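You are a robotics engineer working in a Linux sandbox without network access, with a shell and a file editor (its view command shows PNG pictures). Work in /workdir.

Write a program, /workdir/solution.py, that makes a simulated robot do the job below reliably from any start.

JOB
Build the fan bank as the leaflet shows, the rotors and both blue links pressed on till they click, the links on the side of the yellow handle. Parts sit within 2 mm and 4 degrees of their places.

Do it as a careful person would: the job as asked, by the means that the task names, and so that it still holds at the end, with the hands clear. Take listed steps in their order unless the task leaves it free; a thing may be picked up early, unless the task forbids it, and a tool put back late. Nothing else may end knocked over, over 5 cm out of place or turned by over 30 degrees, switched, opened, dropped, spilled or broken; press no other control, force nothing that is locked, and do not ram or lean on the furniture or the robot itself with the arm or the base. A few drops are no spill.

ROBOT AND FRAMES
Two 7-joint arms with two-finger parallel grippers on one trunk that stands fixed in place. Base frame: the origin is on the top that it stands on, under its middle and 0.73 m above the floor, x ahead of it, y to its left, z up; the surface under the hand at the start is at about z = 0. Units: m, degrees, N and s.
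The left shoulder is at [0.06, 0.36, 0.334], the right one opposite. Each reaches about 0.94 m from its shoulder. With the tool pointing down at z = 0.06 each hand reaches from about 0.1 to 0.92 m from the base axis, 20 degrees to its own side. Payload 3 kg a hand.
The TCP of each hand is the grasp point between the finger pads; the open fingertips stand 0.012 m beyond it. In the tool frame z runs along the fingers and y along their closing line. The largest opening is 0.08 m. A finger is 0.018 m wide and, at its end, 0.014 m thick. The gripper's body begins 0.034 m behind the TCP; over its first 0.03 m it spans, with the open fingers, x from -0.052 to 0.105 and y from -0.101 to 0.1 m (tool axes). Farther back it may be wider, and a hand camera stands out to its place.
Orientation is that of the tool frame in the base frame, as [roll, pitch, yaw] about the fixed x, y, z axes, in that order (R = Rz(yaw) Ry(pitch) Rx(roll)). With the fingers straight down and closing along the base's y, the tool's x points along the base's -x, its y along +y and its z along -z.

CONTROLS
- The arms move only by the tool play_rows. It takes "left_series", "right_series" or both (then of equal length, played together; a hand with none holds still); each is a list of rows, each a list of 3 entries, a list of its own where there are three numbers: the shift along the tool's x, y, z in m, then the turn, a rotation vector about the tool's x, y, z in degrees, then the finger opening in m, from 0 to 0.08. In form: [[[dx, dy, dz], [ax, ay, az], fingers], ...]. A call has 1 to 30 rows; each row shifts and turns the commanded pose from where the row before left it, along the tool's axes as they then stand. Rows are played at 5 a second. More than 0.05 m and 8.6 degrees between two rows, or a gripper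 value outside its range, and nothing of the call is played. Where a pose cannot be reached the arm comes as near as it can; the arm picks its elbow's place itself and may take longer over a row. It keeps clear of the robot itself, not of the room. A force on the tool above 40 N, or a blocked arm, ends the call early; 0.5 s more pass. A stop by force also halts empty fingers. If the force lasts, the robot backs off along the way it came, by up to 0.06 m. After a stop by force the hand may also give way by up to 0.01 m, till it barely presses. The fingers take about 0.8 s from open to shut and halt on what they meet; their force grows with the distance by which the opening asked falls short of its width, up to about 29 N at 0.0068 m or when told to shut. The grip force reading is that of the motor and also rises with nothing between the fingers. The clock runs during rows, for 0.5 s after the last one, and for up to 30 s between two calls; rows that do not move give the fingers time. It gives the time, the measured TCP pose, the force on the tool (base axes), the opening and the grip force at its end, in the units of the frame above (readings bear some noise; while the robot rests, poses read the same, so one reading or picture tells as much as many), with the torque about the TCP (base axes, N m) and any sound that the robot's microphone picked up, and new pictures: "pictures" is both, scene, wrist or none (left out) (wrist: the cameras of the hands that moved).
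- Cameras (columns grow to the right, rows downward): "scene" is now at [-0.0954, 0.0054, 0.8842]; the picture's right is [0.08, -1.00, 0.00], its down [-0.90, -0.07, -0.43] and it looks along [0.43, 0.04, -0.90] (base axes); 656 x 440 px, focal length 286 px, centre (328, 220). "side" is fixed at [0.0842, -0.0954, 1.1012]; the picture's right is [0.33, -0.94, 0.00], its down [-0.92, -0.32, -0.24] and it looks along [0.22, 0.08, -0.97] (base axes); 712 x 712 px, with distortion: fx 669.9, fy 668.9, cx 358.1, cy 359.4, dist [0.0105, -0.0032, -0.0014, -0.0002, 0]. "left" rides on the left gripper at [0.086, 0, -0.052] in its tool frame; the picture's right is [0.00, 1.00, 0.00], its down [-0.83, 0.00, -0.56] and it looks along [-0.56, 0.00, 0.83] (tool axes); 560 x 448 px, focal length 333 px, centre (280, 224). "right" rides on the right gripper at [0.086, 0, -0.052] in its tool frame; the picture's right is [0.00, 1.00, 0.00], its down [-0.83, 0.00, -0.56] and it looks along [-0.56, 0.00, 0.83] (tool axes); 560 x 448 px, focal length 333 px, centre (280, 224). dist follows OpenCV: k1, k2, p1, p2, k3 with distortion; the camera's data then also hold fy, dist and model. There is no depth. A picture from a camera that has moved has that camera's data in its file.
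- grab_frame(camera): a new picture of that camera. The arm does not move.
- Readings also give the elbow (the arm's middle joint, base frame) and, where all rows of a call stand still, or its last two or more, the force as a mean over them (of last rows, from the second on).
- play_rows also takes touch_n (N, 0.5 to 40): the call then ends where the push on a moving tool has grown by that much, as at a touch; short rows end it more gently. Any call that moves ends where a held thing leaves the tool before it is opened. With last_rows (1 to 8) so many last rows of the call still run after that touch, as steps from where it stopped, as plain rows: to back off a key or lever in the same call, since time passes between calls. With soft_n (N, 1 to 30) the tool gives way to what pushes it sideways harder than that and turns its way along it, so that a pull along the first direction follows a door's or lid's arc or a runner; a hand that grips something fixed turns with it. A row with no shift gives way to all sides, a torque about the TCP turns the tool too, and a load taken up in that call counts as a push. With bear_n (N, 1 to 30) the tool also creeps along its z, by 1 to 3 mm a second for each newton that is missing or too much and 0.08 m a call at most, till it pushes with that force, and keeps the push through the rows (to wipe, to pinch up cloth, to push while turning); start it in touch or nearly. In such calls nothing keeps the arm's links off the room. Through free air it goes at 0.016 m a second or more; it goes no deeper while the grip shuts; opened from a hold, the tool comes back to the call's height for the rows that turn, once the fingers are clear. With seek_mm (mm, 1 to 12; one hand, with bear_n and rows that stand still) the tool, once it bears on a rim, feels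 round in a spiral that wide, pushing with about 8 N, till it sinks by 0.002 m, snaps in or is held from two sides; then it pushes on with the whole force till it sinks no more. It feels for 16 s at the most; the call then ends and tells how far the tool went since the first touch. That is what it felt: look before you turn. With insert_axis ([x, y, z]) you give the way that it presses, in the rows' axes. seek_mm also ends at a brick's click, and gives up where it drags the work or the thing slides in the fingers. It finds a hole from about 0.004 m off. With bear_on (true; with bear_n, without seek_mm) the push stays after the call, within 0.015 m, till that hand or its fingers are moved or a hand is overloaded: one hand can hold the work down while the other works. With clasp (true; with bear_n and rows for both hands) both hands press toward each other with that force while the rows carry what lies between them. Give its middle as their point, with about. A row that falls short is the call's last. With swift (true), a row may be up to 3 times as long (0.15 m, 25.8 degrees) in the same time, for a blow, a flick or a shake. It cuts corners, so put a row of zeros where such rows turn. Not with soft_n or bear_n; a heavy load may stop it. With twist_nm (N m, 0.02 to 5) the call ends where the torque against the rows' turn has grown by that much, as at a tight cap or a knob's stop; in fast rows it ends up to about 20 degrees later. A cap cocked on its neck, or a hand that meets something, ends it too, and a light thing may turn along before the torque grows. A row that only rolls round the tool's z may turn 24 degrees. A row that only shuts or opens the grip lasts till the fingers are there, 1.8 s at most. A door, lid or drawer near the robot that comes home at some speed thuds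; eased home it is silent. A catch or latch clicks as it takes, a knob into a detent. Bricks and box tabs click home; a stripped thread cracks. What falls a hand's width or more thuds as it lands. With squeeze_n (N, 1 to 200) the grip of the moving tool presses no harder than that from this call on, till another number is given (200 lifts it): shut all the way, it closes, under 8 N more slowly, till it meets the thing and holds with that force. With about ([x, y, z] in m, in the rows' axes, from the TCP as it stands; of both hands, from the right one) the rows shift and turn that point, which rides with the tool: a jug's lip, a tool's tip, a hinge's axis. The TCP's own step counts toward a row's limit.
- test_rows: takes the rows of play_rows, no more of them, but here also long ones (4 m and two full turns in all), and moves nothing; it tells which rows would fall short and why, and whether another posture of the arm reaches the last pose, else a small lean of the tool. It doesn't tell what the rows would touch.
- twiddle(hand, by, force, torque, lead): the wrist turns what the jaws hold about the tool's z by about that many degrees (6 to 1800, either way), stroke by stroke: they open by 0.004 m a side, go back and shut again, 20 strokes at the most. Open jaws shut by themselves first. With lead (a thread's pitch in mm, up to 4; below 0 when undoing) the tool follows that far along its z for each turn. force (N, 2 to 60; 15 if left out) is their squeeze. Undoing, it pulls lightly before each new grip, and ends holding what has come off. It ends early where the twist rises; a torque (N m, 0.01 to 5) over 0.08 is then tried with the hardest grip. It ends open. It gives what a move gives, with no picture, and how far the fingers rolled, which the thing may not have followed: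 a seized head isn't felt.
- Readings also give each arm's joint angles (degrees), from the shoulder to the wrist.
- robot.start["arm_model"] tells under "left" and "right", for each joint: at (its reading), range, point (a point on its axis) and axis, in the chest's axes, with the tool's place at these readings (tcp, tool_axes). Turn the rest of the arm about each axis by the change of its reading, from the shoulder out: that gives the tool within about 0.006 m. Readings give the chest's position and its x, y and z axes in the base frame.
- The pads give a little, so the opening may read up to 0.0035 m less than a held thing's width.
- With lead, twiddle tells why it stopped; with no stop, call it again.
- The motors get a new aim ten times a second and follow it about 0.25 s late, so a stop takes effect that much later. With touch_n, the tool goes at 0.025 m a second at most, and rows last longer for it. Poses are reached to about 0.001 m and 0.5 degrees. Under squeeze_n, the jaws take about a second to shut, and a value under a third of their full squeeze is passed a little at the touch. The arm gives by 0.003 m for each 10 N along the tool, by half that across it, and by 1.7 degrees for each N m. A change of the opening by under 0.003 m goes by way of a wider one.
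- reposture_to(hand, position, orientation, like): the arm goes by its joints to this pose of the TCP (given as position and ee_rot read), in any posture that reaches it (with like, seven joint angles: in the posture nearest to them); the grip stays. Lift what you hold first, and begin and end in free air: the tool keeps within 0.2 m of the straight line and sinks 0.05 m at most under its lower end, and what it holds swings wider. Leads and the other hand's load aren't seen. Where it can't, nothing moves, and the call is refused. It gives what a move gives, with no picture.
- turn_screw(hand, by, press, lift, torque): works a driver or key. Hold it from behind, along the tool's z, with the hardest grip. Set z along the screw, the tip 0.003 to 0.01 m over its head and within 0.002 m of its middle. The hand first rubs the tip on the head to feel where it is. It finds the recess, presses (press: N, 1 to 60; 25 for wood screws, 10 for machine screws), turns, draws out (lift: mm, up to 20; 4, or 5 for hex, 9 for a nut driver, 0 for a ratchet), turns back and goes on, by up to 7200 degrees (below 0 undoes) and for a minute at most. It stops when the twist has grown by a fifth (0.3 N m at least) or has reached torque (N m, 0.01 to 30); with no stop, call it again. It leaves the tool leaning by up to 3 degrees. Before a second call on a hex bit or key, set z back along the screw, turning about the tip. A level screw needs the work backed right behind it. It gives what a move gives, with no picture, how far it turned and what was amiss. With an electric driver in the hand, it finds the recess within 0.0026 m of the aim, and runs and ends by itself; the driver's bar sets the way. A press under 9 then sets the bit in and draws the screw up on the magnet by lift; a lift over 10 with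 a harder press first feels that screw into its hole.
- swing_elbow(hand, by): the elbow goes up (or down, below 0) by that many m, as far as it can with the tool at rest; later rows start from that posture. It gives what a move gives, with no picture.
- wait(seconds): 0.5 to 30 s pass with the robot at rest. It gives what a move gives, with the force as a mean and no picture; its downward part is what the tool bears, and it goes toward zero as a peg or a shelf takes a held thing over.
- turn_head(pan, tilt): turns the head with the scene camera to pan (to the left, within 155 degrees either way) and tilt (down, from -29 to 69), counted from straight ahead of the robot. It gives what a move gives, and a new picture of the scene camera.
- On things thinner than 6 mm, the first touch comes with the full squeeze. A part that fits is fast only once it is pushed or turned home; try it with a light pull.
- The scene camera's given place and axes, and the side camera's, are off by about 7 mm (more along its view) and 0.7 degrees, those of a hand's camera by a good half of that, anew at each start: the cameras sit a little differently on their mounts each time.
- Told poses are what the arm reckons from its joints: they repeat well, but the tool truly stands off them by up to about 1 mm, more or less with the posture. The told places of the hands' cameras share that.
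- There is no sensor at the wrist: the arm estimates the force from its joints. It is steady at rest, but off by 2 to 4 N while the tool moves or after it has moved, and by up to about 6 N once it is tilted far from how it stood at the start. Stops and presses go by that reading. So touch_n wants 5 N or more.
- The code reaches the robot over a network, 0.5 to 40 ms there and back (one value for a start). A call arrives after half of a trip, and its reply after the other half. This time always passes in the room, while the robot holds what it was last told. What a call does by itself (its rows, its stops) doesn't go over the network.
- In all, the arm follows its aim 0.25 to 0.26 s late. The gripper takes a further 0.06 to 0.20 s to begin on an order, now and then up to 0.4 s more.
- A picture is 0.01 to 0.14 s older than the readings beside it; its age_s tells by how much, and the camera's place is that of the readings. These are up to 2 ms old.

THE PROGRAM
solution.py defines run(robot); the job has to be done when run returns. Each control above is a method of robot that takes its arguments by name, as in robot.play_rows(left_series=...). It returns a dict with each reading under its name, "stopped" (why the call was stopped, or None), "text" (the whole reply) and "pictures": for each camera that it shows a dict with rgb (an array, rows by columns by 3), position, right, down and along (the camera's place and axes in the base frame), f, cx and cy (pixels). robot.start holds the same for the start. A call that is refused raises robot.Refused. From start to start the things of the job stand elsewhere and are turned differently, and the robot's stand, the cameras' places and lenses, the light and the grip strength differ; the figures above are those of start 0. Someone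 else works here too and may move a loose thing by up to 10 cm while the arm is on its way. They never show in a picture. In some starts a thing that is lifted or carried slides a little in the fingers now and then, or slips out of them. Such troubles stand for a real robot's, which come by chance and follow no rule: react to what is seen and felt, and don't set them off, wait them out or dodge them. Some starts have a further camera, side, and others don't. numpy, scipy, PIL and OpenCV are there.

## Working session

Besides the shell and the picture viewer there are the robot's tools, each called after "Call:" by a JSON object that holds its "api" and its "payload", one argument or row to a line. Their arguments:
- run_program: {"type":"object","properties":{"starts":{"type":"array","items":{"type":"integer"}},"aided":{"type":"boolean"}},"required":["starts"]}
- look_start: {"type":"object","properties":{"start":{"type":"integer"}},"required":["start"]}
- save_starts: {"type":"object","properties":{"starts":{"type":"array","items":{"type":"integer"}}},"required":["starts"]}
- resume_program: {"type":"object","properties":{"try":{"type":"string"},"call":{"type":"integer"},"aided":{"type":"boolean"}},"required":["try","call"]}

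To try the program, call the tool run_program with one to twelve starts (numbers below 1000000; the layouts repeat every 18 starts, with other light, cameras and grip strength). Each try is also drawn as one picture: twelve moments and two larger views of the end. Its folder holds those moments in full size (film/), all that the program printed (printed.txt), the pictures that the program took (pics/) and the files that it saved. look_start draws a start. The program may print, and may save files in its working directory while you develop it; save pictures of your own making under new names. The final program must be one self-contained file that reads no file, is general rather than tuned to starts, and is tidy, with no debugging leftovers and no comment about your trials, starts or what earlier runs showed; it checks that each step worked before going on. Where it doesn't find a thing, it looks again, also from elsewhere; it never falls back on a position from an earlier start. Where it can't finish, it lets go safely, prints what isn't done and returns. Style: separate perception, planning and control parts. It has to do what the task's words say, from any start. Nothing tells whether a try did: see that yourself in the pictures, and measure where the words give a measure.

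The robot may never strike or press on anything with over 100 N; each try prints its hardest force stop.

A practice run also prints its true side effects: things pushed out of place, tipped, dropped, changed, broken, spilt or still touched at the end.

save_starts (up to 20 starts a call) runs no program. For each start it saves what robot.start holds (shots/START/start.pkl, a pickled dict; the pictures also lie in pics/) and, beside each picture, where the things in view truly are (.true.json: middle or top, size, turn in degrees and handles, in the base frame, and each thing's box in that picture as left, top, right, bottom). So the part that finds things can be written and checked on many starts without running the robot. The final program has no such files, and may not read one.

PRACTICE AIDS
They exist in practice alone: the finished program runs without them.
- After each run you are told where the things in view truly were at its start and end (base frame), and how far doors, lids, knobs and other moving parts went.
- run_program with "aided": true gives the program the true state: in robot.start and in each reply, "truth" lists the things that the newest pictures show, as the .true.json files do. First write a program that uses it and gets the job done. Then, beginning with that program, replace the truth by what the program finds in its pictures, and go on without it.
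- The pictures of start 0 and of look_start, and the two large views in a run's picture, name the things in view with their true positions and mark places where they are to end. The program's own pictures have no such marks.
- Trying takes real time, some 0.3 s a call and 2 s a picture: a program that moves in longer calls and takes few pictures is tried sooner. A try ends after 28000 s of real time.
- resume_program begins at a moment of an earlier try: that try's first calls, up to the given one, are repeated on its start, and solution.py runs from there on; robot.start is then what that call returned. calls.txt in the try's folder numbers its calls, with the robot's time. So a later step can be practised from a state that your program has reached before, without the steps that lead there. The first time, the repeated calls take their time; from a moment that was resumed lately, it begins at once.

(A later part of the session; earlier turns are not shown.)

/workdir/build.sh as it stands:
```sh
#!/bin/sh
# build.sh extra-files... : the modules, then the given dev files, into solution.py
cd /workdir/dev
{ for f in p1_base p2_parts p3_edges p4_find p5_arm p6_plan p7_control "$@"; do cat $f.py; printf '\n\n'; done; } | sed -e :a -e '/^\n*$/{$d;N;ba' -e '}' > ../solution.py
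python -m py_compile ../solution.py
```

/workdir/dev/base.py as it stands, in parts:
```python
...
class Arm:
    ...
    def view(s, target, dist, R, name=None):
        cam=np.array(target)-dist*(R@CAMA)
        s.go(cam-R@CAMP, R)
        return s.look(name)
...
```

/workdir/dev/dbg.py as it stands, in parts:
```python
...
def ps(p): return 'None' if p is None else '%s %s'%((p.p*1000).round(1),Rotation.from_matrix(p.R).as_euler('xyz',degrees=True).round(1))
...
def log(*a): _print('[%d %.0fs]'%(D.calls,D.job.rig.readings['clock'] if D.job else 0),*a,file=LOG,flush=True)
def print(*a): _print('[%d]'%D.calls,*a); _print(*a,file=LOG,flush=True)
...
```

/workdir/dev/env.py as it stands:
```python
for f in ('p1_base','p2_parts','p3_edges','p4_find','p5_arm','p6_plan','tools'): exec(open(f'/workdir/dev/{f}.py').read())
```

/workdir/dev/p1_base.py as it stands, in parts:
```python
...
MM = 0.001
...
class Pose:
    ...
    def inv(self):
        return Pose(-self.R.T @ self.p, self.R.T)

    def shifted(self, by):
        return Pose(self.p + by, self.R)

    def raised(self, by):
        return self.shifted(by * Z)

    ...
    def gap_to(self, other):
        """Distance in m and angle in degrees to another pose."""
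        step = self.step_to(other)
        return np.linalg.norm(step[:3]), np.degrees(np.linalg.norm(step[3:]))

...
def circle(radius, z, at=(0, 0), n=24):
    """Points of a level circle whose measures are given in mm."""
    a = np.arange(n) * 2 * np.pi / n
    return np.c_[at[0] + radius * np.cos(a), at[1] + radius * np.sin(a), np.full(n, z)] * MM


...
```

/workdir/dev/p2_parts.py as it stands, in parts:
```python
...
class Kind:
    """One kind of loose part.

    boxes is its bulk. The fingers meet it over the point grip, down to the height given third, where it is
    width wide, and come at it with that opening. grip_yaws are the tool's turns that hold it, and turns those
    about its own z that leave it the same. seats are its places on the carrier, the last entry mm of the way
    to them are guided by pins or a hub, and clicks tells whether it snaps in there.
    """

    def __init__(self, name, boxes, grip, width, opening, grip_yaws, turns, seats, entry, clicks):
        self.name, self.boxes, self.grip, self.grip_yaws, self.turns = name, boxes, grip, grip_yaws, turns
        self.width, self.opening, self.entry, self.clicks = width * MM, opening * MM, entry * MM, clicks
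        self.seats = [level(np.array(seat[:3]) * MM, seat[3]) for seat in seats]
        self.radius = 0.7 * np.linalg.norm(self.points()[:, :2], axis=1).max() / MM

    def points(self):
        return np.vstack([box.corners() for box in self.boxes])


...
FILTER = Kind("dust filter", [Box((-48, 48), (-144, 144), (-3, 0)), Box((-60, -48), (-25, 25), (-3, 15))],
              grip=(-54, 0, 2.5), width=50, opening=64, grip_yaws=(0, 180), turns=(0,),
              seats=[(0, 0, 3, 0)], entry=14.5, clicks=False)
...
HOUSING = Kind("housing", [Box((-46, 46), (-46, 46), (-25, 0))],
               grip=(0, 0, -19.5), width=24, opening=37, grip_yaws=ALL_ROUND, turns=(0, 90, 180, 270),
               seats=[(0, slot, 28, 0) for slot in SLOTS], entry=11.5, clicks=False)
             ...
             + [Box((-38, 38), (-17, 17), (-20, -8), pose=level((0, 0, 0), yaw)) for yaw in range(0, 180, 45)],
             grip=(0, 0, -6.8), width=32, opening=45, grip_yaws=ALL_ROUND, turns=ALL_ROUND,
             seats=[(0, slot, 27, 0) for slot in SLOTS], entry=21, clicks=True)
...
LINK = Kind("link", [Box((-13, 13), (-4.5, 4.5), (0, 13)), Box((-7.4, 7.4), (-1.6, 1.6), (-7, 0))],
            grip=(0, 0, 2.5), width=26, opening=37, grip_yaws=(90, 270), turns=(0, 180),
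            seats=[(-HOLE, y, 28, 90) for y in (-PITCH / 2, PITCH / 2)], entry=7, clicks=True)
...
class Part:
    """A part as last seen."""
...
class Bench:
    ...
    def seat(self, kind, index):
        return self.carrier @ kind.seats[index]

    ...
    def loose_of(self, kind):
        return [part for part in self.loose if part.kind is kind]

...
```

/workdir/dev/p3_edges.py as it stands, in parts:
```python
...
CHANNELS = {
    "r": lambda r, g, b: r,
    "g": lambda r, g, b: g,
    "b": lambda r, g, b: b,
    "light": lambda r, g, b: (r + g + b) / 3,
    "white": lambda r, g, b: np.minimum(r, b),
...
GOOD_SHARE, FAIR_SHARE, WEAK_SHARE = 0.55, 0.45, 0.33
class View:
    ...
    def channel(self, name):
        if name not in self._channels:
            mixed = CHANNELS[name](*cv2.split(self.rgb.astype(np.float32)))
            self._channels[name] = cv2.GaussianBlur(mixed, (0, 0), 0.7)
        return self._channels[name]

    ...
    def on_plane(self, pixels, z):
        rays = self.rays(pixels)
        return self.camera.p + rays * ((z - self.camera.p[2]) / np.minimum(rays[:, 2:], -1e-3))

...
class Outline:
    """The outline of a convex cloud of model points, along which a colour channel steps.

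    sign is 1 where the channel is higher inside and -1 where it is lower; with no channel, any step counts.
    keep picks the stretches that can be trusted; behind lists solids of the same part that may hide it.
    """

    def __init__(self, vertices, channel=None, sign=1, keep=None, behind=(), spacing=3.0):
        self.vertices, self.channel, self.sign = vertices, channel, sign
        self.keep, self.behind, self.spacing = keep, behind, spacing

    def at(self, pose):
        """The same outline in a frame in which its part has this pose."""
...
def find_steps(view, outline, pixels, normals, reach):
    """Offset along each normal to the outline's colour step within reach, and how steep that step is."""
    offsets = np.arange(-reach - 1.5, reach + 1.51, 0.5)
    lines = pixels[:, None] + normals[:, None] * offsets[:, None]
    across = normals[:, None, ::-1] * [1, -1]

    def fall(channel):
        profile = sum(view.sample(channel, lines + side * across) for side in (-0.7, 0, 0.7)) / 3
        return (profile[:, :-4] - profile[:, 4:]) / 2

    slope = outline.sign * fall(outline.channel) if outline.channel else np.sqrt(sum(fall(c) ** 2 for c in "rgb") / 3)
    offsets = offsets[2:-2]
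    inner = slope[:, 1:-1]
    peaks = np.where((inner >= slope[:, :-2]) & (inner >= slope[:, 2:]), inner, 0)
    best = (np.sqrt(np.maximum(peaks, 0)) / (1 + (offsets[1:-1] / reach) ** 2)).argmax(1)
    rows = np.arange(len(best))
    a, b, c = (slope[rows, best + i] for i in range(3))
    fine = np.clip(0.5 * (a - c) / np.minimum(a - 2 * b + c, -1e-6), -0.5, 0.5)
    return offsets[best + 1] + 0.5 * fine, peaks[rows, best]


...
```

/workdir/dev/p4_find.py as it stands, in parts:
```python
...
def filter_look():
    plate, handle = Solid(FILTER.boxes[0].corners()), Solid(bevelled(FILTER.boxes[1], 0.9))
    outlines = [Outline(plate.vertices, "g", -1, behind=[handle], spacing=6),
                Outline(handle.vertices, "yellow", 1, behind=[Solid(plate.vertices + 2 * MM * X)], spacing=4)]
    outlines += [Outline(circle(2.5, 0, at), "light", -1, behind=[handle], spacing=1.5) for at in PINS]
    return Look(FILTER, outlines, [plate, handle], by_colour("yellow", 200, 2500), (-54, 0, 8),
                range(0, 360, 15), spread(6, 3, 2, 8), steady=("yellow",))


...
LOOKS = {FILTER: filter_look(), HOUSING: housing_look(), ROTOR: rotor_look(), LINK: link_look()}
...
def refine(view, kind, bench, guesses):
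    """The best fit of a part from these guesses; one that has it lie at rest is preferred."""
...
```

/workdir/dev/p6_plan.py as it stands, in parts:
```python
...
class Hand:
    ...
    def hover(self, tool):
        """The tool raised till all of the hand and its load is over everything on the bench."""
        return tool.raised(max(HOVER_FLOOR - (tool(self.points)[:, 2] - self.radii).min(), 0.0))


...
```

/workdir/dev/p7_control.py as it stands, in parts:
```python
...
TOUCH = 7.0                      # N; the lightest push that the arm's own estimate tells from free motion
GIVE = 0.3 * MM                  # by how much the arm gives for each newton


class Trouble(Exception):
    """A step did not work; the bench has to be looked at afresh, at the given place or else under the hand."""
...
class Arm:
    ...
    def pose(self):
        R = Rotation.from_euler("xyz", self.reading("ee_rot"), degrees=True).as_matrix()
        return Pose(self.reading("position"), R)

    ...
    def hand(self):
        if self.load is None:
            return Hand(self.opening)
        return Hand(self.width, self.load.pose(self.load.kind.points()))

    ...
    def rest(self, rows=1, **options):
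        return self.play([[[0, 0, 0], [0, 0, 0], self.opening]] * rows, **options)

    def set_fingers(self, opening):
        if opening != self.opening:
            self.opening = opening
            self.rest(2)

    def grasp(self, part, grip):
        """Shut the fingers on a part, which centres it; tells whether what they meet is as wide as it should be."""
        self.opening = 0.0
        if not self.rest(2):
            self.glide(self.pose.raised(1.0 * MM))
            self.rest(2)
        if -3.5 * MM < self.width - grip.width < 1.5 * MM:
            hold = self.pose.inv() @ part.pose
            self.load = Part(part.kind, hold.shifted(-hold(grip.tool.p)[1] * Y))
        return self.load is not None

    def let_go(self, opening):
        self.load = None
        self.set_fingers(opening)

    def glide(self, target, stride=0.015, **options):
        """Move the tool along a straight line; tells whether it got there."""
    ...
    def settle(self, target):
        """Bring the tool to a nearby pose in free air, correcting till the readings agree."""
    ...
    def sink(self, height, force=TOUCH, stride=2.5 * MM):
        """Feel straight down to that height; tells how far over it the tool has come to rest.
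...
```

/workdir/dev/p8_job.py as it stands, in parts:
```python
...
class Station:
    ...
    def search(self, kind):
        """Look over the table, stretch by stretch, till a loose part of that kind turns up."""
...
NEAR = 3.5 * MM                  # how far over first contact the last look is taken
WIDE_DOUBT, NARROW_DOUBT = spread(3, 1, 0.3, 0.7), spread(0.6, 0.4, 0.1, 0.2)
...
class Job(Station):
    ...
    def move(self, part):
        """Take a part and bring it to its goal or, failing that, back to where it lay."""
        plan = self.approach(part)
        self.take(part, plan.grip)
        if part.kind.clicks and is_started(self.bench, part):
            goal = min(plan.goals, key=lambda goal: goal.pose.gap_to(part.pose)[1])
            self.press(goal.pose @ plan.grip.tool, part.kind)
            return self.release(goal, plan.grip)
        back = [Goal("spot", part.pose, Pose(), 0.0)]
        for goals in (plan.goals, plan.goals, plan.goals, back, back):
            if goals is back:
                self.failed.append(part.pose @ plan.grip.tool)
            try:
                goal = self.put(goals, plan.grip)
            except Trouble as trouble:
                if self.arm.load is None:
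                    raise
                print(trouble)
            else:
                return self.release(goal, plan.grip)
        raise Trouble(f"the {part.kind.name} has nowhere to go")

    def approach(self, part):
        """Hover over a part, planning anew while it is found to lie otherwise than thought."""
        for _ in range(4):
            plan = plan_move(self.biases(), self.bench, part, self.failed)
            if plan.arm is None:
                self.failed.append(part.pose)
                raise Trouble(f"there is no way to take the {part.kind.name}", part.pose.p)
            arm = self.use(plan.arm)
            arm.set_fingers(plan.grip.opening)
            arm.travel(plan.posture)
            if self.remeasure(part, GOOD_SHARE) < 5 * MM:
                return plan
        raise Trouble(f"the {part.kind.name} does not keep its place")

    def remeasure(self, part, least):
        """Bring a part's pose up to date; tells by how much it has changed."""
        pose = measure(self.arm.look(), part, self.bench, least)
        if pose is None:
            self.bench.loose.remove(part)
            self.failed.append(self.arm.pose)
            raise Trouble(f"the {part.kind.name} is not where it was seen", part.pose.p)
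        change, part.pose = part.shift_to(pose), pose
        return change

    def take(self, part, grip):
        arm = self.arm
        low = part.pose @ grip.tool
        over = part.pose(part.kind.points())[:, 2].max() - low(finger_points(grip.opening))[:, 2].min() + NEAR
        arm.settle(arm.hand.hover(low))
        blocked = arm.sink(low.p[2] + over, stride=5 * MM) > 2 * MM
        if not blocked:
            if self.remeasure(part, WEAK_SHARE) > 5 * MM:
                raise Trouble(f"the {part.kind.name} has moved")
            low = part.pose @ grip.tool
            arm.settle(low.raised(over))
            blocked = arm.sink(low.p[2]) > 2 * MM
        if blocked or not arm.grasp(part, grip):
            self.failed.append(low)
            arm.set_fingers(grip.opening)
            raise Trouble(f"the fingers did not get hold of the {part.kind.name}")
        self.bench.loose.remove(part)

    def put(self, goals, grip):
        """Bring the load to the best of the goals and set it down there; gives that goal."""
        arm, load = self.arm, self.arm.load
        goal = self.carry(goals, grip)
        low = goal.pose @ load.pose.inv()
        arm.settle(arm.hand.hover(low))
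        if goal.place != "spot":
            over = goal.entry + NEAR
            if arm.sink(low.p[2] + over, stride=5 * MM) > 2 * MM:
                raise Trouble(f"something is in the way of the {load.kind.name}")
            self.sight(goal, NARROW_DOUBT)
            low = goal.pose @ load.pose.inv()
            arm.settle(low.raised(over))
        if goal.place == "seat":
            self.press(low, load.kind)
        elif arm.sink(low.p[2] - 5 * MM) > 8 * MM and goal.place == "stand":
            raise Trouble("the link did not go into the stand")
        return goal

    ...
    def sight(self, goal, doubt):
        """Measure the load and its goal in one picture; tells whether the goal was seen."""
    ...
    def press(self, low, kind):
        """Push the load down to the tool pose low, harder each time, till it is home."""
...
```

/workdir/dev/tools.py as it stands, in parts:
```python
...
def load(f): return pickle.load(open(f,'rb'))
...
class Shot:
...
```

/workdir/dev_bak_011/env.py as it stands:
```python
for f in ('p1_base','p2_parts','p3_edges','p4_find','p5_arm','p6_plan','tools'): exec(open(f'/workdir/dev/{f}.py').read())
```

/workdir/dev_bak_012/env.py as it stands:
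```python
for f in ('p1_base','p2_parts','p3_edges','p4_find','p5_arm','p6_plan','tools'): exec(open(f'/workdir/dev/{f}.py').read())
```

View /workdir/runs/014_start118/film.png

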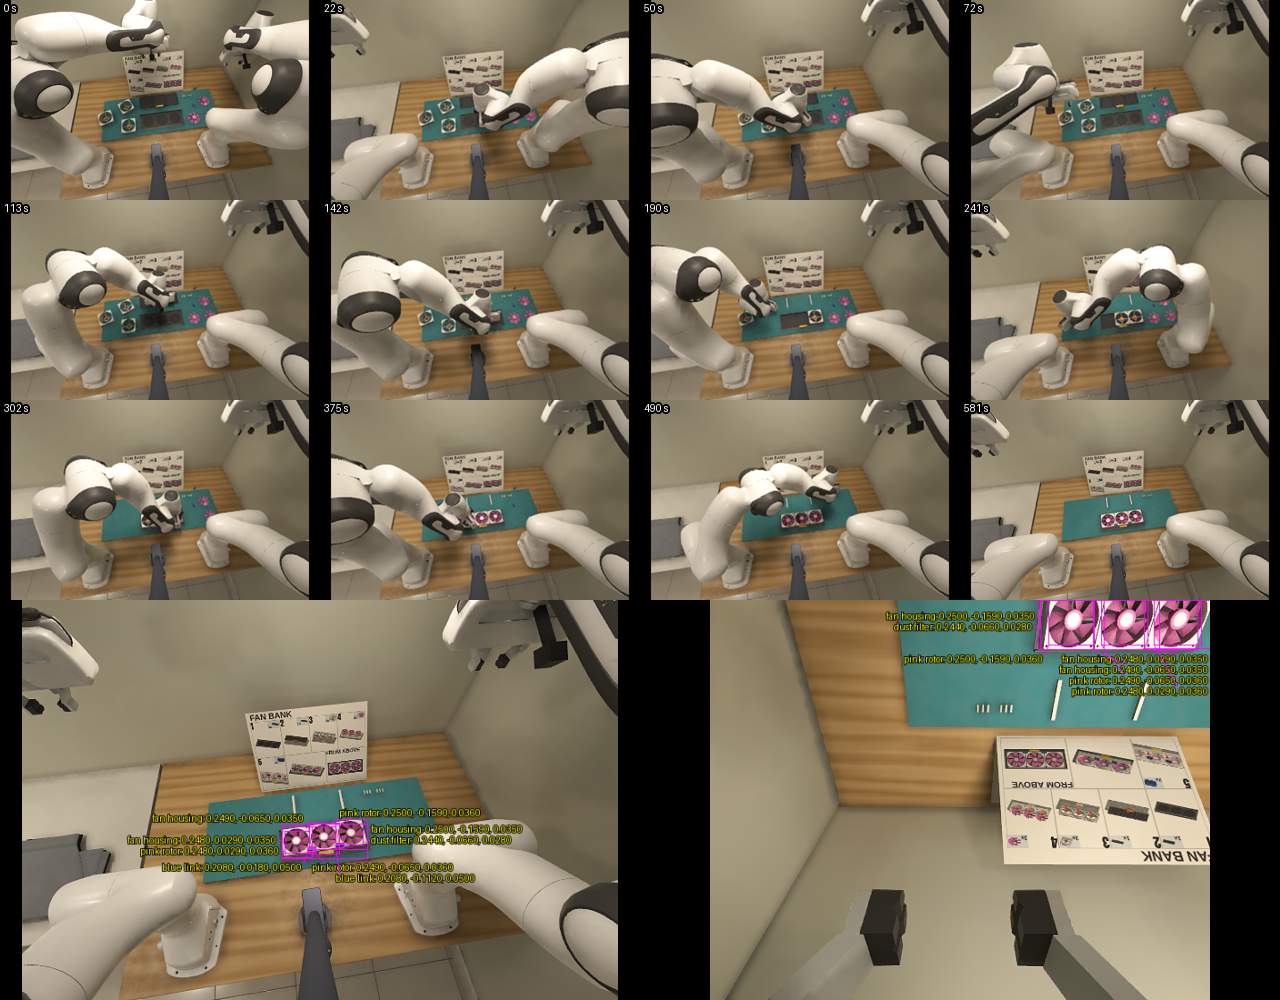

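```bash
cd /workdir; cat dev/t_slip.py; python dev/t_slip.py 011 012 013 014 2>&1 | cut -c1-220 | head -40; grep -n -B12 -A12 "slipped" runs/014_start119/log.txt | cut -c1-200 | head -70
```

```text
exec(open('/workdir/dev/env.py').read())
import re
for d in sorted(glob.glob('/workdir/runs/01[0-9]_*')+glob.glob('/workdir/runs/0[2-9]*')):
    f=d+'/log.txt' if os.path.exists(d+'/log.txt') else d+'/printed.txt'
    L=open(f).read().splitlines(); R=os.path.basename(d)
    for i,l in enumerate(L):
        m=re.search(r'the (.*) slipped out',l)
        if not m: continue
        vs=[int(x[1]) for x in (re.search(r' v(\d+) ',k) for k in L[:i]) if x]
        if not vs: continue
        n=vs[-1]
        try: a,b=load(d+'/v%03d.pkl'%n),load(d+'/v%03d.pkl'%(n+1))
        except Exception: continue
        nm=m[1].split()[-1]
        f=lambda d:[(np.round(np.array(t['centre'])*1000).astype(int).tolist(),t.get('tilt')) for t in d['truth'] or [] if nm in t['name']]
        A,B=f(a),f(b)
        print(R,n,nm,'tool',(a['tool'][0]*1000).round(),'->',(b['tool'][0]*1000).round(),[x for x in A if x not in B],'->',[x for x in B if x not in A])
010_start0 15 filter tool [398. -16.  58.] -> [377. -12. 212.] [([446, -15, 32], 0)] -> [([441, -15, 32], 0)]
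011_start1 81 link tool [ 407. -410.   99.] -> [ 390. -400.  212.] [([415, -410, 87], 17)] -> [([413, -410, 25], 0)]
011_start2 57 rotor tool [ 356. -401.   51.] -> [ 390. -377.  209.] [([355, -400, 24], 0)] -> [([278, -407, 24], 0)]
011_start6 101 link tool [ 345. -541.   91.] -> [ 349. -466.  212.] [([345, -538, 81], 90)] -> [([373, -489, 24], 180)]
011_start6 130 link tool [ 378. -395.   91.] -> [ 438. -347.  208.] [([378, -402, 81], 90)] -> [([446, -399, 19], 90)]
012_start8 34 housing tool [284. 264.  55.] -> [274. 244. 212.] [] -> []
012_start8 37 housing tool [284. 263.  54.] -> [268. 249. 212.] [] -> []
012_start8 73 rotor tool [302. 130. 102.] -> [286. 114. 212.] [([303, 130, 86], 0)] -> [([301, 129, 38], 0)]
013_start11 33 housing tool [312. 382.  58.] -> [292. 386. 212.] [([313, 382, 27], 0)] -> [([314, 382, 27], 0)]
013_start16 21 housing tool [286. 239.  55.] -> [273. 222. 212.] [([287, 238, 27], 0)] -> [([284, 239, 27], 0)]
013_start16 25 housing tool [283. 239.  94.] -> [ 295. -129.  212.] [([284, 239, 88], 0)] -> [([300, -109, 35], 0)]
013_start16 34 housing tool [453. 251.  55.] -> [438. 235. 212.] [([454, 250, 27], 0)] -> [([453, 250, 27], 0)]
013_start16 37 housing tool [451. 251.  55.] -> [436. 238. 212.] [] -> []
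014_start108 34 housing tool [350. 384.  95.] -> [334. 397. 212.] [] -> []
014_start109 40 rotor tool [ 230. -391.  103.] -> [ 271. -381.  209.] [] -> []
014_start111 32 housing tool [285. 213.  94.] -> [298.  48. 212.] [([285, 213, 89], 0)] -> [([311, 146, 38], 10)]
014_start119 66 link tool [ 421. -262.   92.] -> [ 460. -260.  212.] [([424, -270, 80], 90)] -> [([654, -161, 8], 90)]
143-[368 426s]     pressed link left -0.0 d[-0.1  0.  -0. ] [ 0.   0.1 -0.1]
144-[371 428s]   v62 carrier d[ 0.1 -0.2 -0.1] [-0. -0.  0.] 0.85
145-[371 428s]   v62 measure link [258.5 -61.7  47. ] [ 0.   0.  89.5] d[ 0.1  0.3 -0.2] [-0.1 -0.3 -0.4] 0.92   TRUE [259. -62.  50.] y-90.0 t0
146-[371 428s]   SEATED link 0
147-[374 433s] v63 stock L(427,-272,18/t90)
148-[374 433s] PLAN link [ 427.6 -272.2   18.5] [  90.     0.  -149.5] left cost 2.3 lean 45 open 37 stand [  36   48   20   92 -128    5  -69]
149-[383 449s]   v64 measure link [ 428.5 -271.6   18.5] [  90.     0.  -149.1] d[ 0.9  0.6 -0. ] [0.  0.  0.5] 0.89   TRUE [ 426. -270.   19.] y-149.0 t90
150-[388 454s]     sink to 41.3 F7 left -0.1 F [-2.  -2.2  1.3]
151-[389 454s]   v65 measure link [ 428.4 -271.8   18.5] [  90.    -0.  -149.3] d[-0.1 -0.2  0. ] [-0.  -0.  -0.2] 0.80   TRUE [ 426. -270.   19.] y-149.0 t90
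152-[394 459s]     sink to 30.0 F7 left 0.8 F [-0.2 -1.6  1.2]
153-[395 461s]     grasp True 25.0 42.0
154-[397 463s]   v66 hold d[ 0.2 -0.1  0.5] [-0.  -0.9 -0.2] 0.76
155:the link slipped out of the fingers
156-[405 473s] v67 stock 
157-[408 476s] v68 stock 
158-[411 478s] v69 stock 
159-[415 485s] v70 stock 
160-[418 489s] v71 stock 
161-[421 492s] v72 stock 
162-[424 494s] v73 stock 
163-[428 499s] v74 stock 
164-[434 508s] v75 stock 
165-[438 514s] v76 stock 
166-[441 518s] v77 stock 
167-[448 529s] v78 stock 
```

```bash
cd /workdir && sed -n 395,408p runs/014_start119/calls.txt | cut -c1-330; ls runs/014_start119/film; cat runs/014_start119/printed.txt | cut -c1-300
```

```text
395 460.6 s play_rows
396 462.6 s play_rows
397 462.6 s grab_frame
398 464.5 s reposture_to
399 466.1 s reposture_to
400 467.9 s reposture_to
401 469.0 s play_rows
402 471.0 s reposture_to
403 472.5 s reposture_to
404 473.2 s play_rows
405 473.3 s grab_frame
406 474.8 s reposture_to
407 475.6 s play_rows
408 475.6 s grab_frame
00_0s.png
01_21s.png
02_55s.png
03_81s.png
04_121s.png
05_152s.png
06_209s.png
07_259s.png
08_357s.png
09_443s.png
10_578s.png
11_609s.png
[400] the link slipped out of the fingers
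[515] Stopping: no loose link is to be found.
[518] Not done: 1 of 2 link not fitted.
```

```bash
cd /workdir && cat > dev/t_x.py <<'EOF'
exec(open('/workdir/dev/env.py').read())
for n in (66,67):
    s=Shot('014_start119',n); print(n,ps(s.tool),np.degrees(s.d['q']).round(), s.view.on_plane([[280,224]],0.0)*1000)
    print([(t['name'],t['centre'],t['yaw'],t['tilt']) for t in s.d['truth'] or [] if 'link' in t['name']])
print(ps(s.bench.board), ps(s.bench.leaflet))
EOF
python dev/t_x.py; grep -n "PLAN link" -A14 runs/014_start119/log.txt | head -24 | cut -c1-200
```

```text
66 [ 420.7 -262.4   92.5] [-179.8  -44.7  -59.6] [  37.   48.   20.   93. -127.    5.  -70.] [[ 449.69 -316.74    0.  ]]
[('blue link', [0.259, -0.062, 0.05], -90.0, 0), ('blue link', [0.424, -0.27, 0.08], -149.0, 90)]
67 [ 460.5 -260.5  211.6] [179.9 -16.8 165.4] [53. 55.  3. 50.  8. 88. 39.] [[ 481.56 -262.19    0.  ]]
[('blue link', [0.259, -0.062, 0.05], -90.0, 0), ('blue link', [0.654, -0.161, 0.008], 35.0, 90)]
[360.1 -14.4  14. ] [ 0.   0.  -0.1] [535.9 -14.7   0. ] [ 0.   0.  -0.2]
129:[333 386s] PLAN link [192.2 -48.6   7. ] [  0.    0.  150.3] right cost 2.0 lean 10 open 37 seat [ 51   1  16 161   2  28   5]
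130-[340 398s]   v57 measure link [191.5 -48.3   7.1] [  0.   0. 150.] d[-0.6  0.2  0. ] [-0.   0.  -0.3] 0.89   TRUE [192. -49.  10.] y-30.0 t0
131-[345 404s]     sink to 36.9 F7 left 0.9 F [ 0.  -0.5  0.2]
132-[346 404s]   v58 measure link [191.4 -48.7   7.1] [  3.6  -0.3 150.3] d[-0.1 -0.3  0. ] [-2.9  2.1  0.3] 0.91   TRUE [192. -49.  10.] y-30.0 t0
133-[351 409s]     sink to 28.4 F7 left -0.1 F [ 0.1 -0.8  0.9]
134-[352 410s]     grasp True 24.8 41.7
135-[354 412s]   v59 hold d[-0.1 -0.1  0.1] [ 0.2 -1.4  0.1] 0.98
136-[357 415s]   v60 hold d[-0.1 -0.1  0. ] [ 0.2 -1.2  0.2] 0.94
137-[357 415s]   v60 carrier d[-0.1 -0.8  0.5] [ 0.   0.3 -0.1] 0.85
138-[362 420s]     sink to 79.6 F7 left -0.6 F [ 0.1 -0.3  0.6]
139-[363 420s]   v61 hold d[-0. -0. -0.] [ 0.3 -0.2  0. ] 0.95
140-[363 420s]   v61 carrier d[-0.3 -0.2 -0.4] [0.1 0.  0. ] 0.80
141-[368 426s]    ! play_rows heard: snap
142-[368 426s]     sink to 63.6 F7 left 5.1 F [-1.  -0.4  1. ]
143-[368 426s]     pressed link left -0.0 d[-0.1  0.  -0. ] [ 0.   0.1 -0.1]
--
148:[374 433s] PLAN link [ 427.6 -272.2   18.5] [  90.     0.  -149.5] left cost 2.3 lean 45 open 37 stand [  36   48   20   92 -128    5  -69]
149-[383 449s]   v64 measure link [ 428.5 -271.6   18.5] [  90.     0.  -149.1] d[ 0.9  0.6 -0. ] [0.  0.  0.5] 0.89   TRUE [ 426. -270.   19.] y-149.0 t90
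150-[388 454s]     sink to 41.3 F7 left -0.1 F [-2.  -2.2  1.3]
151-[389 454s]   v65 measure link [ 428.4 -271.8   18.5] [  90.    -0.  -149.3] d[-0.1 -0.2  0. ] [-0.  -0.  -0.2] 0.80   TRUE [ 426. -270.   19.] y-149.0 t90
152-[394 459s]     sink to 30.0 F7 left 0.8 F [-0.2 -1.6  1.2]
153-[395 461s]     grasp True 25.0 42.0
154-[397 463s]   v66 hold d[ 0.2 -0.1  0.5] [-0.  -0.9 -0.2] 0.76
155-the link slipped out of the fingers
```

```bash
cd /workdir && rm -rf dev_bak_014 && cp -r dev dev_bak_014 && python - <<'EOF'
import re
def sub(f,a,b,n=1):
    s=open(f).read(); assert s.count(a)>=1,(f,a); assert n==0 or s.count(a)==n,(f,a,s.count(a)); open(f,'w').write(s.replace(a,b))
# squeeze
sub('dev/p7_control.py','''GIVE = 0.3 * MM                  # by how much the arm gives for each newton
''','''GIVE = 0.3 * MM                  # by how much the arm gives for each newton
FIRM = 200.0                     # N; asks for all the squeeze that the fingers have
''')
sub('dev/p7_control.py','''        self.opening = 0.0
        if not self.rest(2):
            self.glide(self.pose.raised(1.0 * MM))
''','''        self.opening = 0.0
        if not self.rest(2, squeeze_n=part.kind.squeeze):
            self.glide(self.pose.raised(1.0 * MM))
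''')
sub('dev/p7_control.py','''    def let_go(self, opening):
''','''    def tighten(self):
        if self.load.kind.squeeze < FIRM:
            self.rest(2, squeeze_n=FIRM)

    def let_go(self, opening):
''')
sub('dev/p7_control.py','''            self.opening = opening
            self.rest(2)
''','''            self.opening = opening
            self.rest(2, squeeze_n=FIRM)
''')
sub('dev/p2_parts.py','''    width wide, and come at it with that opening. grip_yaws are the tool's turns that hold it, and turns those
    about its own z that leave it the same. seats are its places on the carrier, the last entry mm of the way
    to them are guided by pins or a hub, and clicks tells whether it snaps in there.
    """

    def __init__(self, name, boxes, grip, width, opening, grip_yaws, turns, seats, entry, clicks):
        self.name, self.boxes, self.grip, self.grip_yaws, self.turns = name, boxes, grip, grip_yaws, turns
''','''    width wide, come at it with that opening and carry it with squeeze newtons. grip_yaws are the tool's turns
    that hold it, and turns those about its own z that leave it the same. seats are its places on the carrier,
    the last entry mm of the way to them are guided by pins or a hub, and clicks tells whether it snaps in there.
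    """

    def __init__(self, name, boxes, grip, width, opening, squeeze, grip_yaws, turns, seats, entry, clicks):
        self.name, self.boxes, self.grip, self.grip_yaws, self.turns = name, boxes, grip, grip_yaws, turns
        self.squeeze = squeeze
''')
sub('dev/p2_parts.py','width=50, opening=64, ','width=50, opening=64, squeeze=200, ')
sub('dev/p2_parts.py','width=24, opening=37, ','width=24, opening=37, squeeze=200, ')
sub('dev/p2_parts.py','width=32, opening=45, ','width=32, opening=45, squeeze=12, ')
sub('dev/p2_parts.py','width=26, opening=37, ','width=26, opening=37, squeeze=8, ')
J='dev/p8_job.py'
sub(J,'''            goal = min(plan.goals, key=lambda goal: goal.pose.gap_to(part.pose)[1])
''','''            goal = min(plan.goals, key=lambda goal: goal.pose.gap_to(part.pose)[1])
            self.arm.tighten()
''')
sub(J,'self.remeasure(part, GOOD_SHARE)','self.remeasure(part, plan.grip, GOOD_SHARE)')
sub(J,'self.remeasure(part, WEAK_SHARE)','self.remeasure(part, grip, WEAK_SHARE)')
sub(J,'def remeasure(self, part, least):','def remeasure(self, part, grip, least):')
sub(J,'self.failed.append(self.arm.pose)','self.failed.append(part.pose @ grip.tool)')
sub(J,'''        low = goal.pose @ load.pose.inv()
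        arm.settle(arm.hand.hover(low))
        if goal.place != "spot":
            over = goal.entry + NEAR
            if arm.sink(low.p[2] + over, stride=5 * MM) > 2 * MM:
                raise Trouble(f"something is in the way of the {load.kind.name}")
            self.sight(goal, NARROW_DOUBT)
            low = goal.pose @ load.pose.inv()
            arm.settle(low.raised(over))
        if goal.place == "seat":
            self.press(low, load.kind)
        elif arm.sink(low.p[2] - 5 * MM) > 8 * MM and goal.place == "stand":
''','''        low, over = goal.pose @ load.pose.inv(), goal.entry + NEAR
        arm.settle(arm.hand.hover(low))
        if arm.sink(low.p[2] + over, stride=5 * MM) > 2 * MM:
            raise Trouble(f"something is in the way of the {load.kind.name}")
        if goal.place == "seat":
            arm.tighten()
        self.sight(goal, NARROW_DOUBT)
        low = goal.pose @ load.pose.inv()
        arm.settle(low.raised(over))
        if goal.place == "seat":
            self.press(low, load.kind)
        elif arm.sink(low.p[2] - 5 * MM, stride=1.5 * MM) > 8 * MM and goal.place == "stand":
''')
EOF
cat dev/t_reg.py; grep -n "measure dust\|not where" runs/014_start111/log.txt | cut -c1-200
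```

```text
import sys
exec(open('/workdir/dev/env.py').read())
import re
# re-run every logged "measure" of loose parts and compare with the truth
for R in sys.argv[1:]:
    f='/workdir/runs/%s/log.txt'%R
    if not os.path.exists(f): f='/workdir/runs/%s/printed.txt'%R
    L=open(f).read().splitlines()
    for i,l in enumerate(L):
        m=re.search(r'v(\d+) measure (dust filter|housing|rotor|link) \[(.*?)\]',l)
        if not m or 'SEATED' in L[i+1]: continue
        n=int(m[1]); old=np.array(m[3].split(),float)
        try: s=Shot(R,n)
        except Exception as e: continue
        k=[k for k in KINDS if k.name==m[2]][0]
        p=min(s.bench.loose_of(k),key=lambda p:np.linalg.norm(p.pose.p*1000-old))
        r=measure(s.view,p,s.bench,0.33)
        if r is None or np.linalg.norm(r.p*1000-old)>0.8: print(R,n,k.name,old,'->',ps(r),l[l.find('TRUE'):])
7:[66 80s]   v14 measure dust filter None None 0.49 
8:the dust filter is not where it was seen
11:[73 90s]   v16 measure dust filter None None 0.49 
12:the dust filter is not where it was seen
15:[79 98s]   v18 measure dust filter None None 0.46 
16:the dust filter is not where it was seen
19:[85 107s]   v20 measure dust filter None None 0.44 
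20:the dust filter is not where it was seen
23:[92 117s]   v22 measure dust filter None None 0.47 
24:the dust filter is not where it was seen
27:[100 127s]   v24 measure dust filter [443.2 -38.7  25.9] [  0.   -0.  177.8] d[ 0.6  0.1 -0.1] [-0.   0.   0.1] 0.69   TRUE [449. -39.  32.] y88.0 t0
29:[106 132s]   v25 measure dust filter [443.4 -38.8  26. ] [ -0.    0.  177.8] d[ 0.2 -0.1  0. ] [ 0.  -0.1  0. ] 0.67   TRUE [449. -39.  32.] y88.0 t0
41:[130 160s]   v29 measure dust filter [300.4 -15.8  21.9] [-0.1 -0.1 -0.1] d[ 0.6 -0.7 -0.6] [-0.1  0.1  0. ] 0.79   TRUE [295. -15.  28.] y-90.0 t0
193:the link is not where it was seen
```

```bash
cd /workdir && cat > dev/t_x.py <<'EOF'
exec(open('/workdir/dev/env.py').read())
import re
base=LOOKS[FILTER].outlines
def variant(chs):
    return [Outline(base[0].vertices,c,-1,behind=base[0].behind,spacing=6*len(chs)) for c in chs]+base[1:]
CHANNELS['gt']=lambda r,g,b: g-0.6*r
V={'g':variant(['g']),'teal':variant(['teal']),'both':variant(['g','teal']),'gt':variant(['gt'])}
res={k:[] for k in V}
for d in sorted(glob.glob('/workdir/runs/01[234]_*')):
    R=os.path.basename(d); f=d+'/log.txt'
    if not os.path.exists(f): continue
    L=open(f).read().splitlines()
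    for i,l in enumerate(L):
        m=re.search(r'v(\d+) measure dust filter',l)
        if not m: continue
        s=Shot(R,int(m[1])); seated='SEATED' in L[i+1]
        p=Part(FILTER,s.bench.seat(FILTER,0)) if seated else s.bench.loose_of(FILTER)[0]
        T=[t for t in s.d['truth'] or [] if 'filter' in t['name']]
        line='%s %s %s'%(R,m[1],'S' if seated else ' ')
        for k,o in V.items():
            LOOKS[FILTER].outlines=o
            fit=refine(s.view,FILTER,s.bench,[p.pose]+[p.pose.shifted(x) for x in circle(4,0,n=6)])
            e=(fit.pose((-0.006,0,0.006))-T[0]['centre'])*1000 if T else np.zeros(3)
            res[k].append((fit.share,np.linalg.norm(e[:2]),e[2],fit.pose.tilt))
            line+=' | %s %.2f e%.1f z%+.1f t%.1f'%(k,*res[k][-1])
        if min(res[k][-1][0] for k in V)<0.55 or max(res[k][-1][1] for k in V)>1.6: print(line,flush=True)
for k in V:
    a=np.array(res[k]); print(k,len(a),'share p0/10/50',np.percentile(a[:,0],[0,10,50]),'err p50/90/100',np.percentile(a[:,1],[50,90,100]),'z',np.percentile(np.abs(a[:,2]),[50,90,100]),'tilt',np.percentile(a[:,3],[90,100]))
EOF
python dev/t_x.py
```

```text
012_start3 14   | g 0.19 e103.2 z-9.9 t1.8 | teal 0.20 e103.2 z-10.1 t2.0 | both 0.19 e103.0 z-10.2 t2.0 | gt 0.20 e103.1 z-10.2 t2.0
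012_start3 15   | g 0.22 e102.3 z-11.8 t4.3 | teal 0.21 e102.8 z-12.3 t4.1 | both 0.21 e102.6 z-12.2 t3.8 | gt 0.21 e102.6 z-12.0 t4.4
012_start3 19 S | g 0.66 e1.2 z-0.2 t0.2 | teal 0.43 e1.2 z-0.2 t0.2 | both 0.54 e1.2 z-0.2 t0.2 | gt 0.57 e1.2 z-0.2 t0.2
012_start7 19 S | g 0.77 e0.3 z-0.2 t0.1 | teal 0.51 e0.3 z-0.1 t0.1 | both 0.64 e0.3 z-0.2 t0.1 | gt 0.73 e0.3 z-0.2 t0.1
012_start9 19 S | g 0.64 e0.7 z-0.2 t0.1 | teal 0.42 e0.7 z-0.1 t0.0 | both 0.53 e0.7 z-0.2 t0.0 | gt 0.61 e0.7 z-0.2 t0.0
013_start10 19 S | g 0.75 e0.9 z-0.4 t0.1 | teal 0.49 e0.9 z-0.3 t0.1 | both 0.62 e0.9 z-0.4 t0.1 | gt 0.70 e0.9 z-0.4 t0.1
013_start11 19 S | g 0.67 e0.4 z-0.1 t0.1 | teal 0.41 e0.4 z-0.1 t0.1 | both 0.55 e0.4 z-0.1 t0.1 | gt 0.63 e0.4 z-0.1 t0.1
013_start12 19 S | g 0.69 e0.2 z-0.1 t0.1 | teal 0.47 e0.2 z-0.1 t0.1 | both 0.58 e0.2 z-0.1 t0.1 | gt 0.66 e0.2 z-0.1 t0.1
013_start13 19 S | g 0.78 e0.7 z-0.2 t0.1 | teal 0.52 e0.7 z-0.1 t0.0 | both 0.65 e0.7 z-0.2 t0.1 | gt 0.74 e0.7 z-0.2 t0.1
013_start14 15   | g 0.56 e0.2 z-1.1 t0.3 | teal 0.63 e0.3 z-2.0 t1.8 | both 0.51 e0.5 z-1.5 t0.4 | gt 0.56 e0.2 z-1.1 t0.3
013_start14 19 S | g 0.72 e0.6 z-0.4 t0.1 | teal 0.47 e0.7 z-0.2 t0.2 | both 0.59 e0.6 z-0.3 t0.1 | gt 0.67 e0.6 z-0.3 t0.2
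013_start15 15   | g 0.55 e0.5 z-1.3 t0.4 | teal 0.58 e0.4 z-2.0 t1.8 | both 0.50 e0.6 z-1.4 t0.4 | gt 0.54 e0.5 z-1.4 t0.4
013_start15 19 S | g 0.76 e0.6 z-0.3 t0.1 | teal 0.52 e0.6 z-0.2 t0.1 | both 0.64 e0.6 z-0.3 t0.1 | gt 0.71 e0.6 z-0.3 t0.1
013_start16 19 S | g 0.65 e0.5 z-0.2 t0.3 | teal 0.42 e0.6 z-0.2 t0.2 | both 0.54 e0.6 z-0.2 t0.2 | gt 0.60 e0.6 z-0.2 t0.2
013_start17 19 S | g 0.71 e0.8 z-0.2 t0.0 | teal 0.47 e0.8 z-0.2 t0.0 | both 0.59 e0.8 z-0.2 t0.0 | gt 0.69 e0.8 z-0.2 t0.0
014_start108 19 S | g 0.69 e0.4 z-0.1 t0.0 | teal 0.44 e0.5 z-0.1 t0.0 | both 0.57 e0.4 z-0.1 t0.0 | gt 0.67 e0.4 z-0.1 t0.0
014_start109 19 S | g 0.69 e0.6 z-0.3 t0.1 | teal 0.45 e0.7 z-0.2 t0.0 | both 0.57 e0.6 z-0.2 t0.1 | gt 0.64 e0.7 z-0.2 t0.0
014_start110 16   | g 0.60 e0.5 z-0.9 t0.3 | teal 0.50 e0.8 z-1.4 t0.4 | both 0.56 e0.6 z-1.1 t0.4 | gt 0.60 e0.5 z-0.9 t0.3
014_start110 20 S | g 0.77 e0.5 z-0.1 t0.1 | teal 0.52 e0.4 z-0.0 t0.1 | both 0.65 e0.5 z-0.1 t0.1 | gt 0.74 e0.5 z-0.0 t0.1
014_start111 14   | g 0.15 e99.6 z-10.9 t4.7 | teal 0.13 e101.0 z-10.4 t2.7 | both 0.13 e99.4 z-10.8 t4.9 | gt 0.18 e99.2 z-14.3 t5.6
014_start111 16   | g 0.49 e1.1 z+0.0 t0.1 | teal 0.84 e0.3 z+0.0 t0.1 | both 0.73 e0.2 z+0.0 t0.1 | gt 0.45 e1.1 z+0.0 t0.0
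014_start111 18   | g 0.46 e1.1 z+0.0 t0.0 | teal 0.85 e0.3 z-0.0 t0.0 | both 0.74 e0.3 z-0.0 t0.0 | gt 0.65 e0.3 z-0.0 t0.0
014_start111 20   | g 0.44 e1.2 z+0.0 t0.0 | teal 0.82 e0.3 z+0.0 t0.1 | both 0.71 e0.3 z+0.0 t0.1 | gt 0.42 e1.2 z+0.0 t0.0
014_start111 22   | g 0.47 e1.2 z+0.0 t0.0 | teal 0.85 e0.4 z+0.0 t0.1 | both 0.73 e0.3 z+0.0 t0.1 | gt 0.44 e1.2 z+0.0 t0.0
014_start111 29 S | g 0.79 e1.0 z-0.1 t0.1 | teal 0.49 e1.0 z-0.1 t0.1 | both 0.64 e1.0 z-0.1 t0.1 | gt 0.75 e1.0 z-0.1 t0.1
014_start112 19 S | g 0.74 e0.8 z-0.2 t0.1 | teal 0.47 e0.8 z-0.2 t0.1 | both 0.60 e0.8 z-0.2 t0.1 | gt 0.70 e0.8 z-0.2 t0.1
014_start113 19 S | g 0.73 e0.8 z-0.3 t0.2 | teal 0.49 e0.9 z-0.2 t0.2 | both 0.61 e0.9 z-0.2 t0.2 | gt 0.68 e0.9 z-0.2 t0.2
014_start114 19 S | g 0.67 e0.9 z-0.3 t0.1 | teal 0.41 e1.0 z-0.2 t0.1 | both 0.54 e0.9 z-0.2 t0.1 | gt 0.62 e0.9 z-0.2 t0.0
014_start115 19 S | g 0.74 e1.0 z-0.3 t0.0 | teal 0.52 e1.0 z-0.2 t0.1 | both 0.63 e1.0 z-0.3 t0.0 | gt 0.70 e1.0 z-0.3 t0.0
014_start116 20 S | g 0.72 e0.6 z-0.2 t0.0 | teal 0.36 e0.7 z+0.5 t1.2 | both 0.58 e0.6 z-0.2 t0.0 | gt 0.68 e0.6 z-0.2 t0.0
014_start117 19 S | g 0.76 e0.3 z-0.2 t0.0 | teal 0.51 e0.4 z-0.1 t0.1 | both 0.63 e0.3 z-0.2 t0.0 | gt 0.73 e0.3 z-0.2 t0.0
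014_start118 19 S | g 0.72 e0.4 z-0.2 t0.1 | teal 0.46 e0.5 z-0.1 t0.1 | both 0.59 e0.4 z-0.1 t0.1 | gt 0.68 e0.4 z-0.1 t0.1
014_start119 15   | g 0.53 e1.1 z-1.7 t0.4 | teal 0.61 e0.7 z-2.4 t2.1 | both 0.61 e0.7 z-2.0 t1.7 | gt 0.54 e1.0 z-1.6 t0.4
014_start119 19 S | g 0.79 e0.4 z-0.2 t0.2 | teal 0.52 e0.4 z-0.1 t0.2 | both 0.66 e0.4 z-0.2 t0.2 | gt 0.75 e0.4 z-0.2 t0.2
g 77 share p0/10/50 [0.15 0.54 0.68] err p50/90/100 [  0.56   1.21 103.19] z [ 0.33  1.21 11.81] tilt [0.37 4.74]
teal 77 share p0/10/50 [0.13 0.43 0.63] err p50/90/100 [  0.57   1.15 103.17] z [ 0.31  1.67 12.29] tilt [1.44 4.13]
both 77 share p0/10/50 [0.13 0.54 0.64] err p50/90/100 [  0.51   1.13 102.98] z [ 0.3   1.32 12.22] tilt [0.43 4.9 ]
gt 77 share p0/10/50 [0.18 0.55 0.67] err p50/90/100 [  0.56   1.21 103.06] z [ 0.29  1.18 14.27] tilt [0.37 5.55]
```

```bash
cd /workdir && python - <<'EOF'
def sub(f,a,b,n=1):
    s=open(f).read(); assert s.count(a)==n,(f,a,s.count(a)); open(f,'w').write(s.replace(a,b))
sub('dev/p3_edges.py','''    slope = outline.sign * fall(outline.channel) if outline.channel else np.sqrt(sum(fall(c) ** 2 for c in "rgb") / 3)
''','''    if outline.channel:
        slope = np.max([outline.sign * fall(channel) for channel in outline.channel.split(" or ")], 0)
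    else:
        slope = np.sqrt(sum(fall(channel) ** 2 for channel in "rgb") / 3)
''')
sub('dev/t_x.py',"V={'g':variant(['g']),'teal':variant(['teal']),'both':variant(['g','teal']),'gt':variant(['gt'])}","V={'g':variant(['g']),'or':variant(['g or teal'])}")
sub('dev/t_x.py',"""        T=[t for t in s.d['truth'] or [] if 'filter' in t['name']]
""","""        T=[t for t in s.d['truth'] or [] if 'filter' in t['name']]
        if not seated and T: p=min(s.bench.loose_of(FILTER),key=lambda p:np.linalg.norm(p.pose.p-T[0]['centre']))
""")
EOF
python dev/t_x.py
```

```text
013_start15 15   | g 0.55 e0.5 z-1.3 t0.4 | or 0.55 e0.5 z-1.3 t0.4
014_start111 14   | g 0.49 e1.2 z+0.0 t0.1 | or 0.87 e0.1 z+0.0 t0.1
014_start111 16   | g 0.49 e1.1 z+0.0 t0.1 | or 0.85 e0.2 z+0.0 t0.1
014_start111 18   | g 0.46 e1.1 z+0.0 t0.0 | or 0.86 e0.3 z-0.0 t0.0
014_start111 20   | g 0.44 e1.2 z+0.0 t0.0 | or 0.84 e0.3 z+0.0 t0.1
014_start111 22   | g 0.47 e1.2 z+0.0 t0.0 | or 0.86 e0.4 z+0.0 t0.1
014_start119 15   | g 0.53 e1.1 z-1.7 t0.4 | or 0.55 e1.0 z-1.6 t0.4
g 77 share p0/10/50 [0.44 0.56 0.68] err p50/90/100 [0.54 1.13 1.49] z [0.29 1.1  1.66] tilt [0.36 0.6 ]
or 77 share p0/10/50 [0.55 0.65 0.73] err p50/90/100 [0.47 1.   1.49] z [0.29 1.07 1.63] tilt [0.33 0.6 ]
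```

```bash
cd /workdir && sed -i 's/Outline(plate.vertices, "g", -1/Outline(plate.vertices, "g or teal", -1/' dev/p4_find.py && python - <<'EOF'
def sub(f,a,b,n=1):
    s=open(f).read(); assert s.count(a)==n,(f,a,s.count(a)); open(f,'w').write(s.replace(a,b))
sub('dev/p3_edges.py','''    sign is 1 where the channel is higher inside and -1 where it is lower; with no channel, any step counts.
    keep picks''','''    sign is 1 where the channel is higher inside and -1 where it is lower. Of "this or that" channel the steeper
    step counts, and with no channel any step.
    keep picks''')
EOF
./build.sh p8_job dbg
```

```text
(no output)
```

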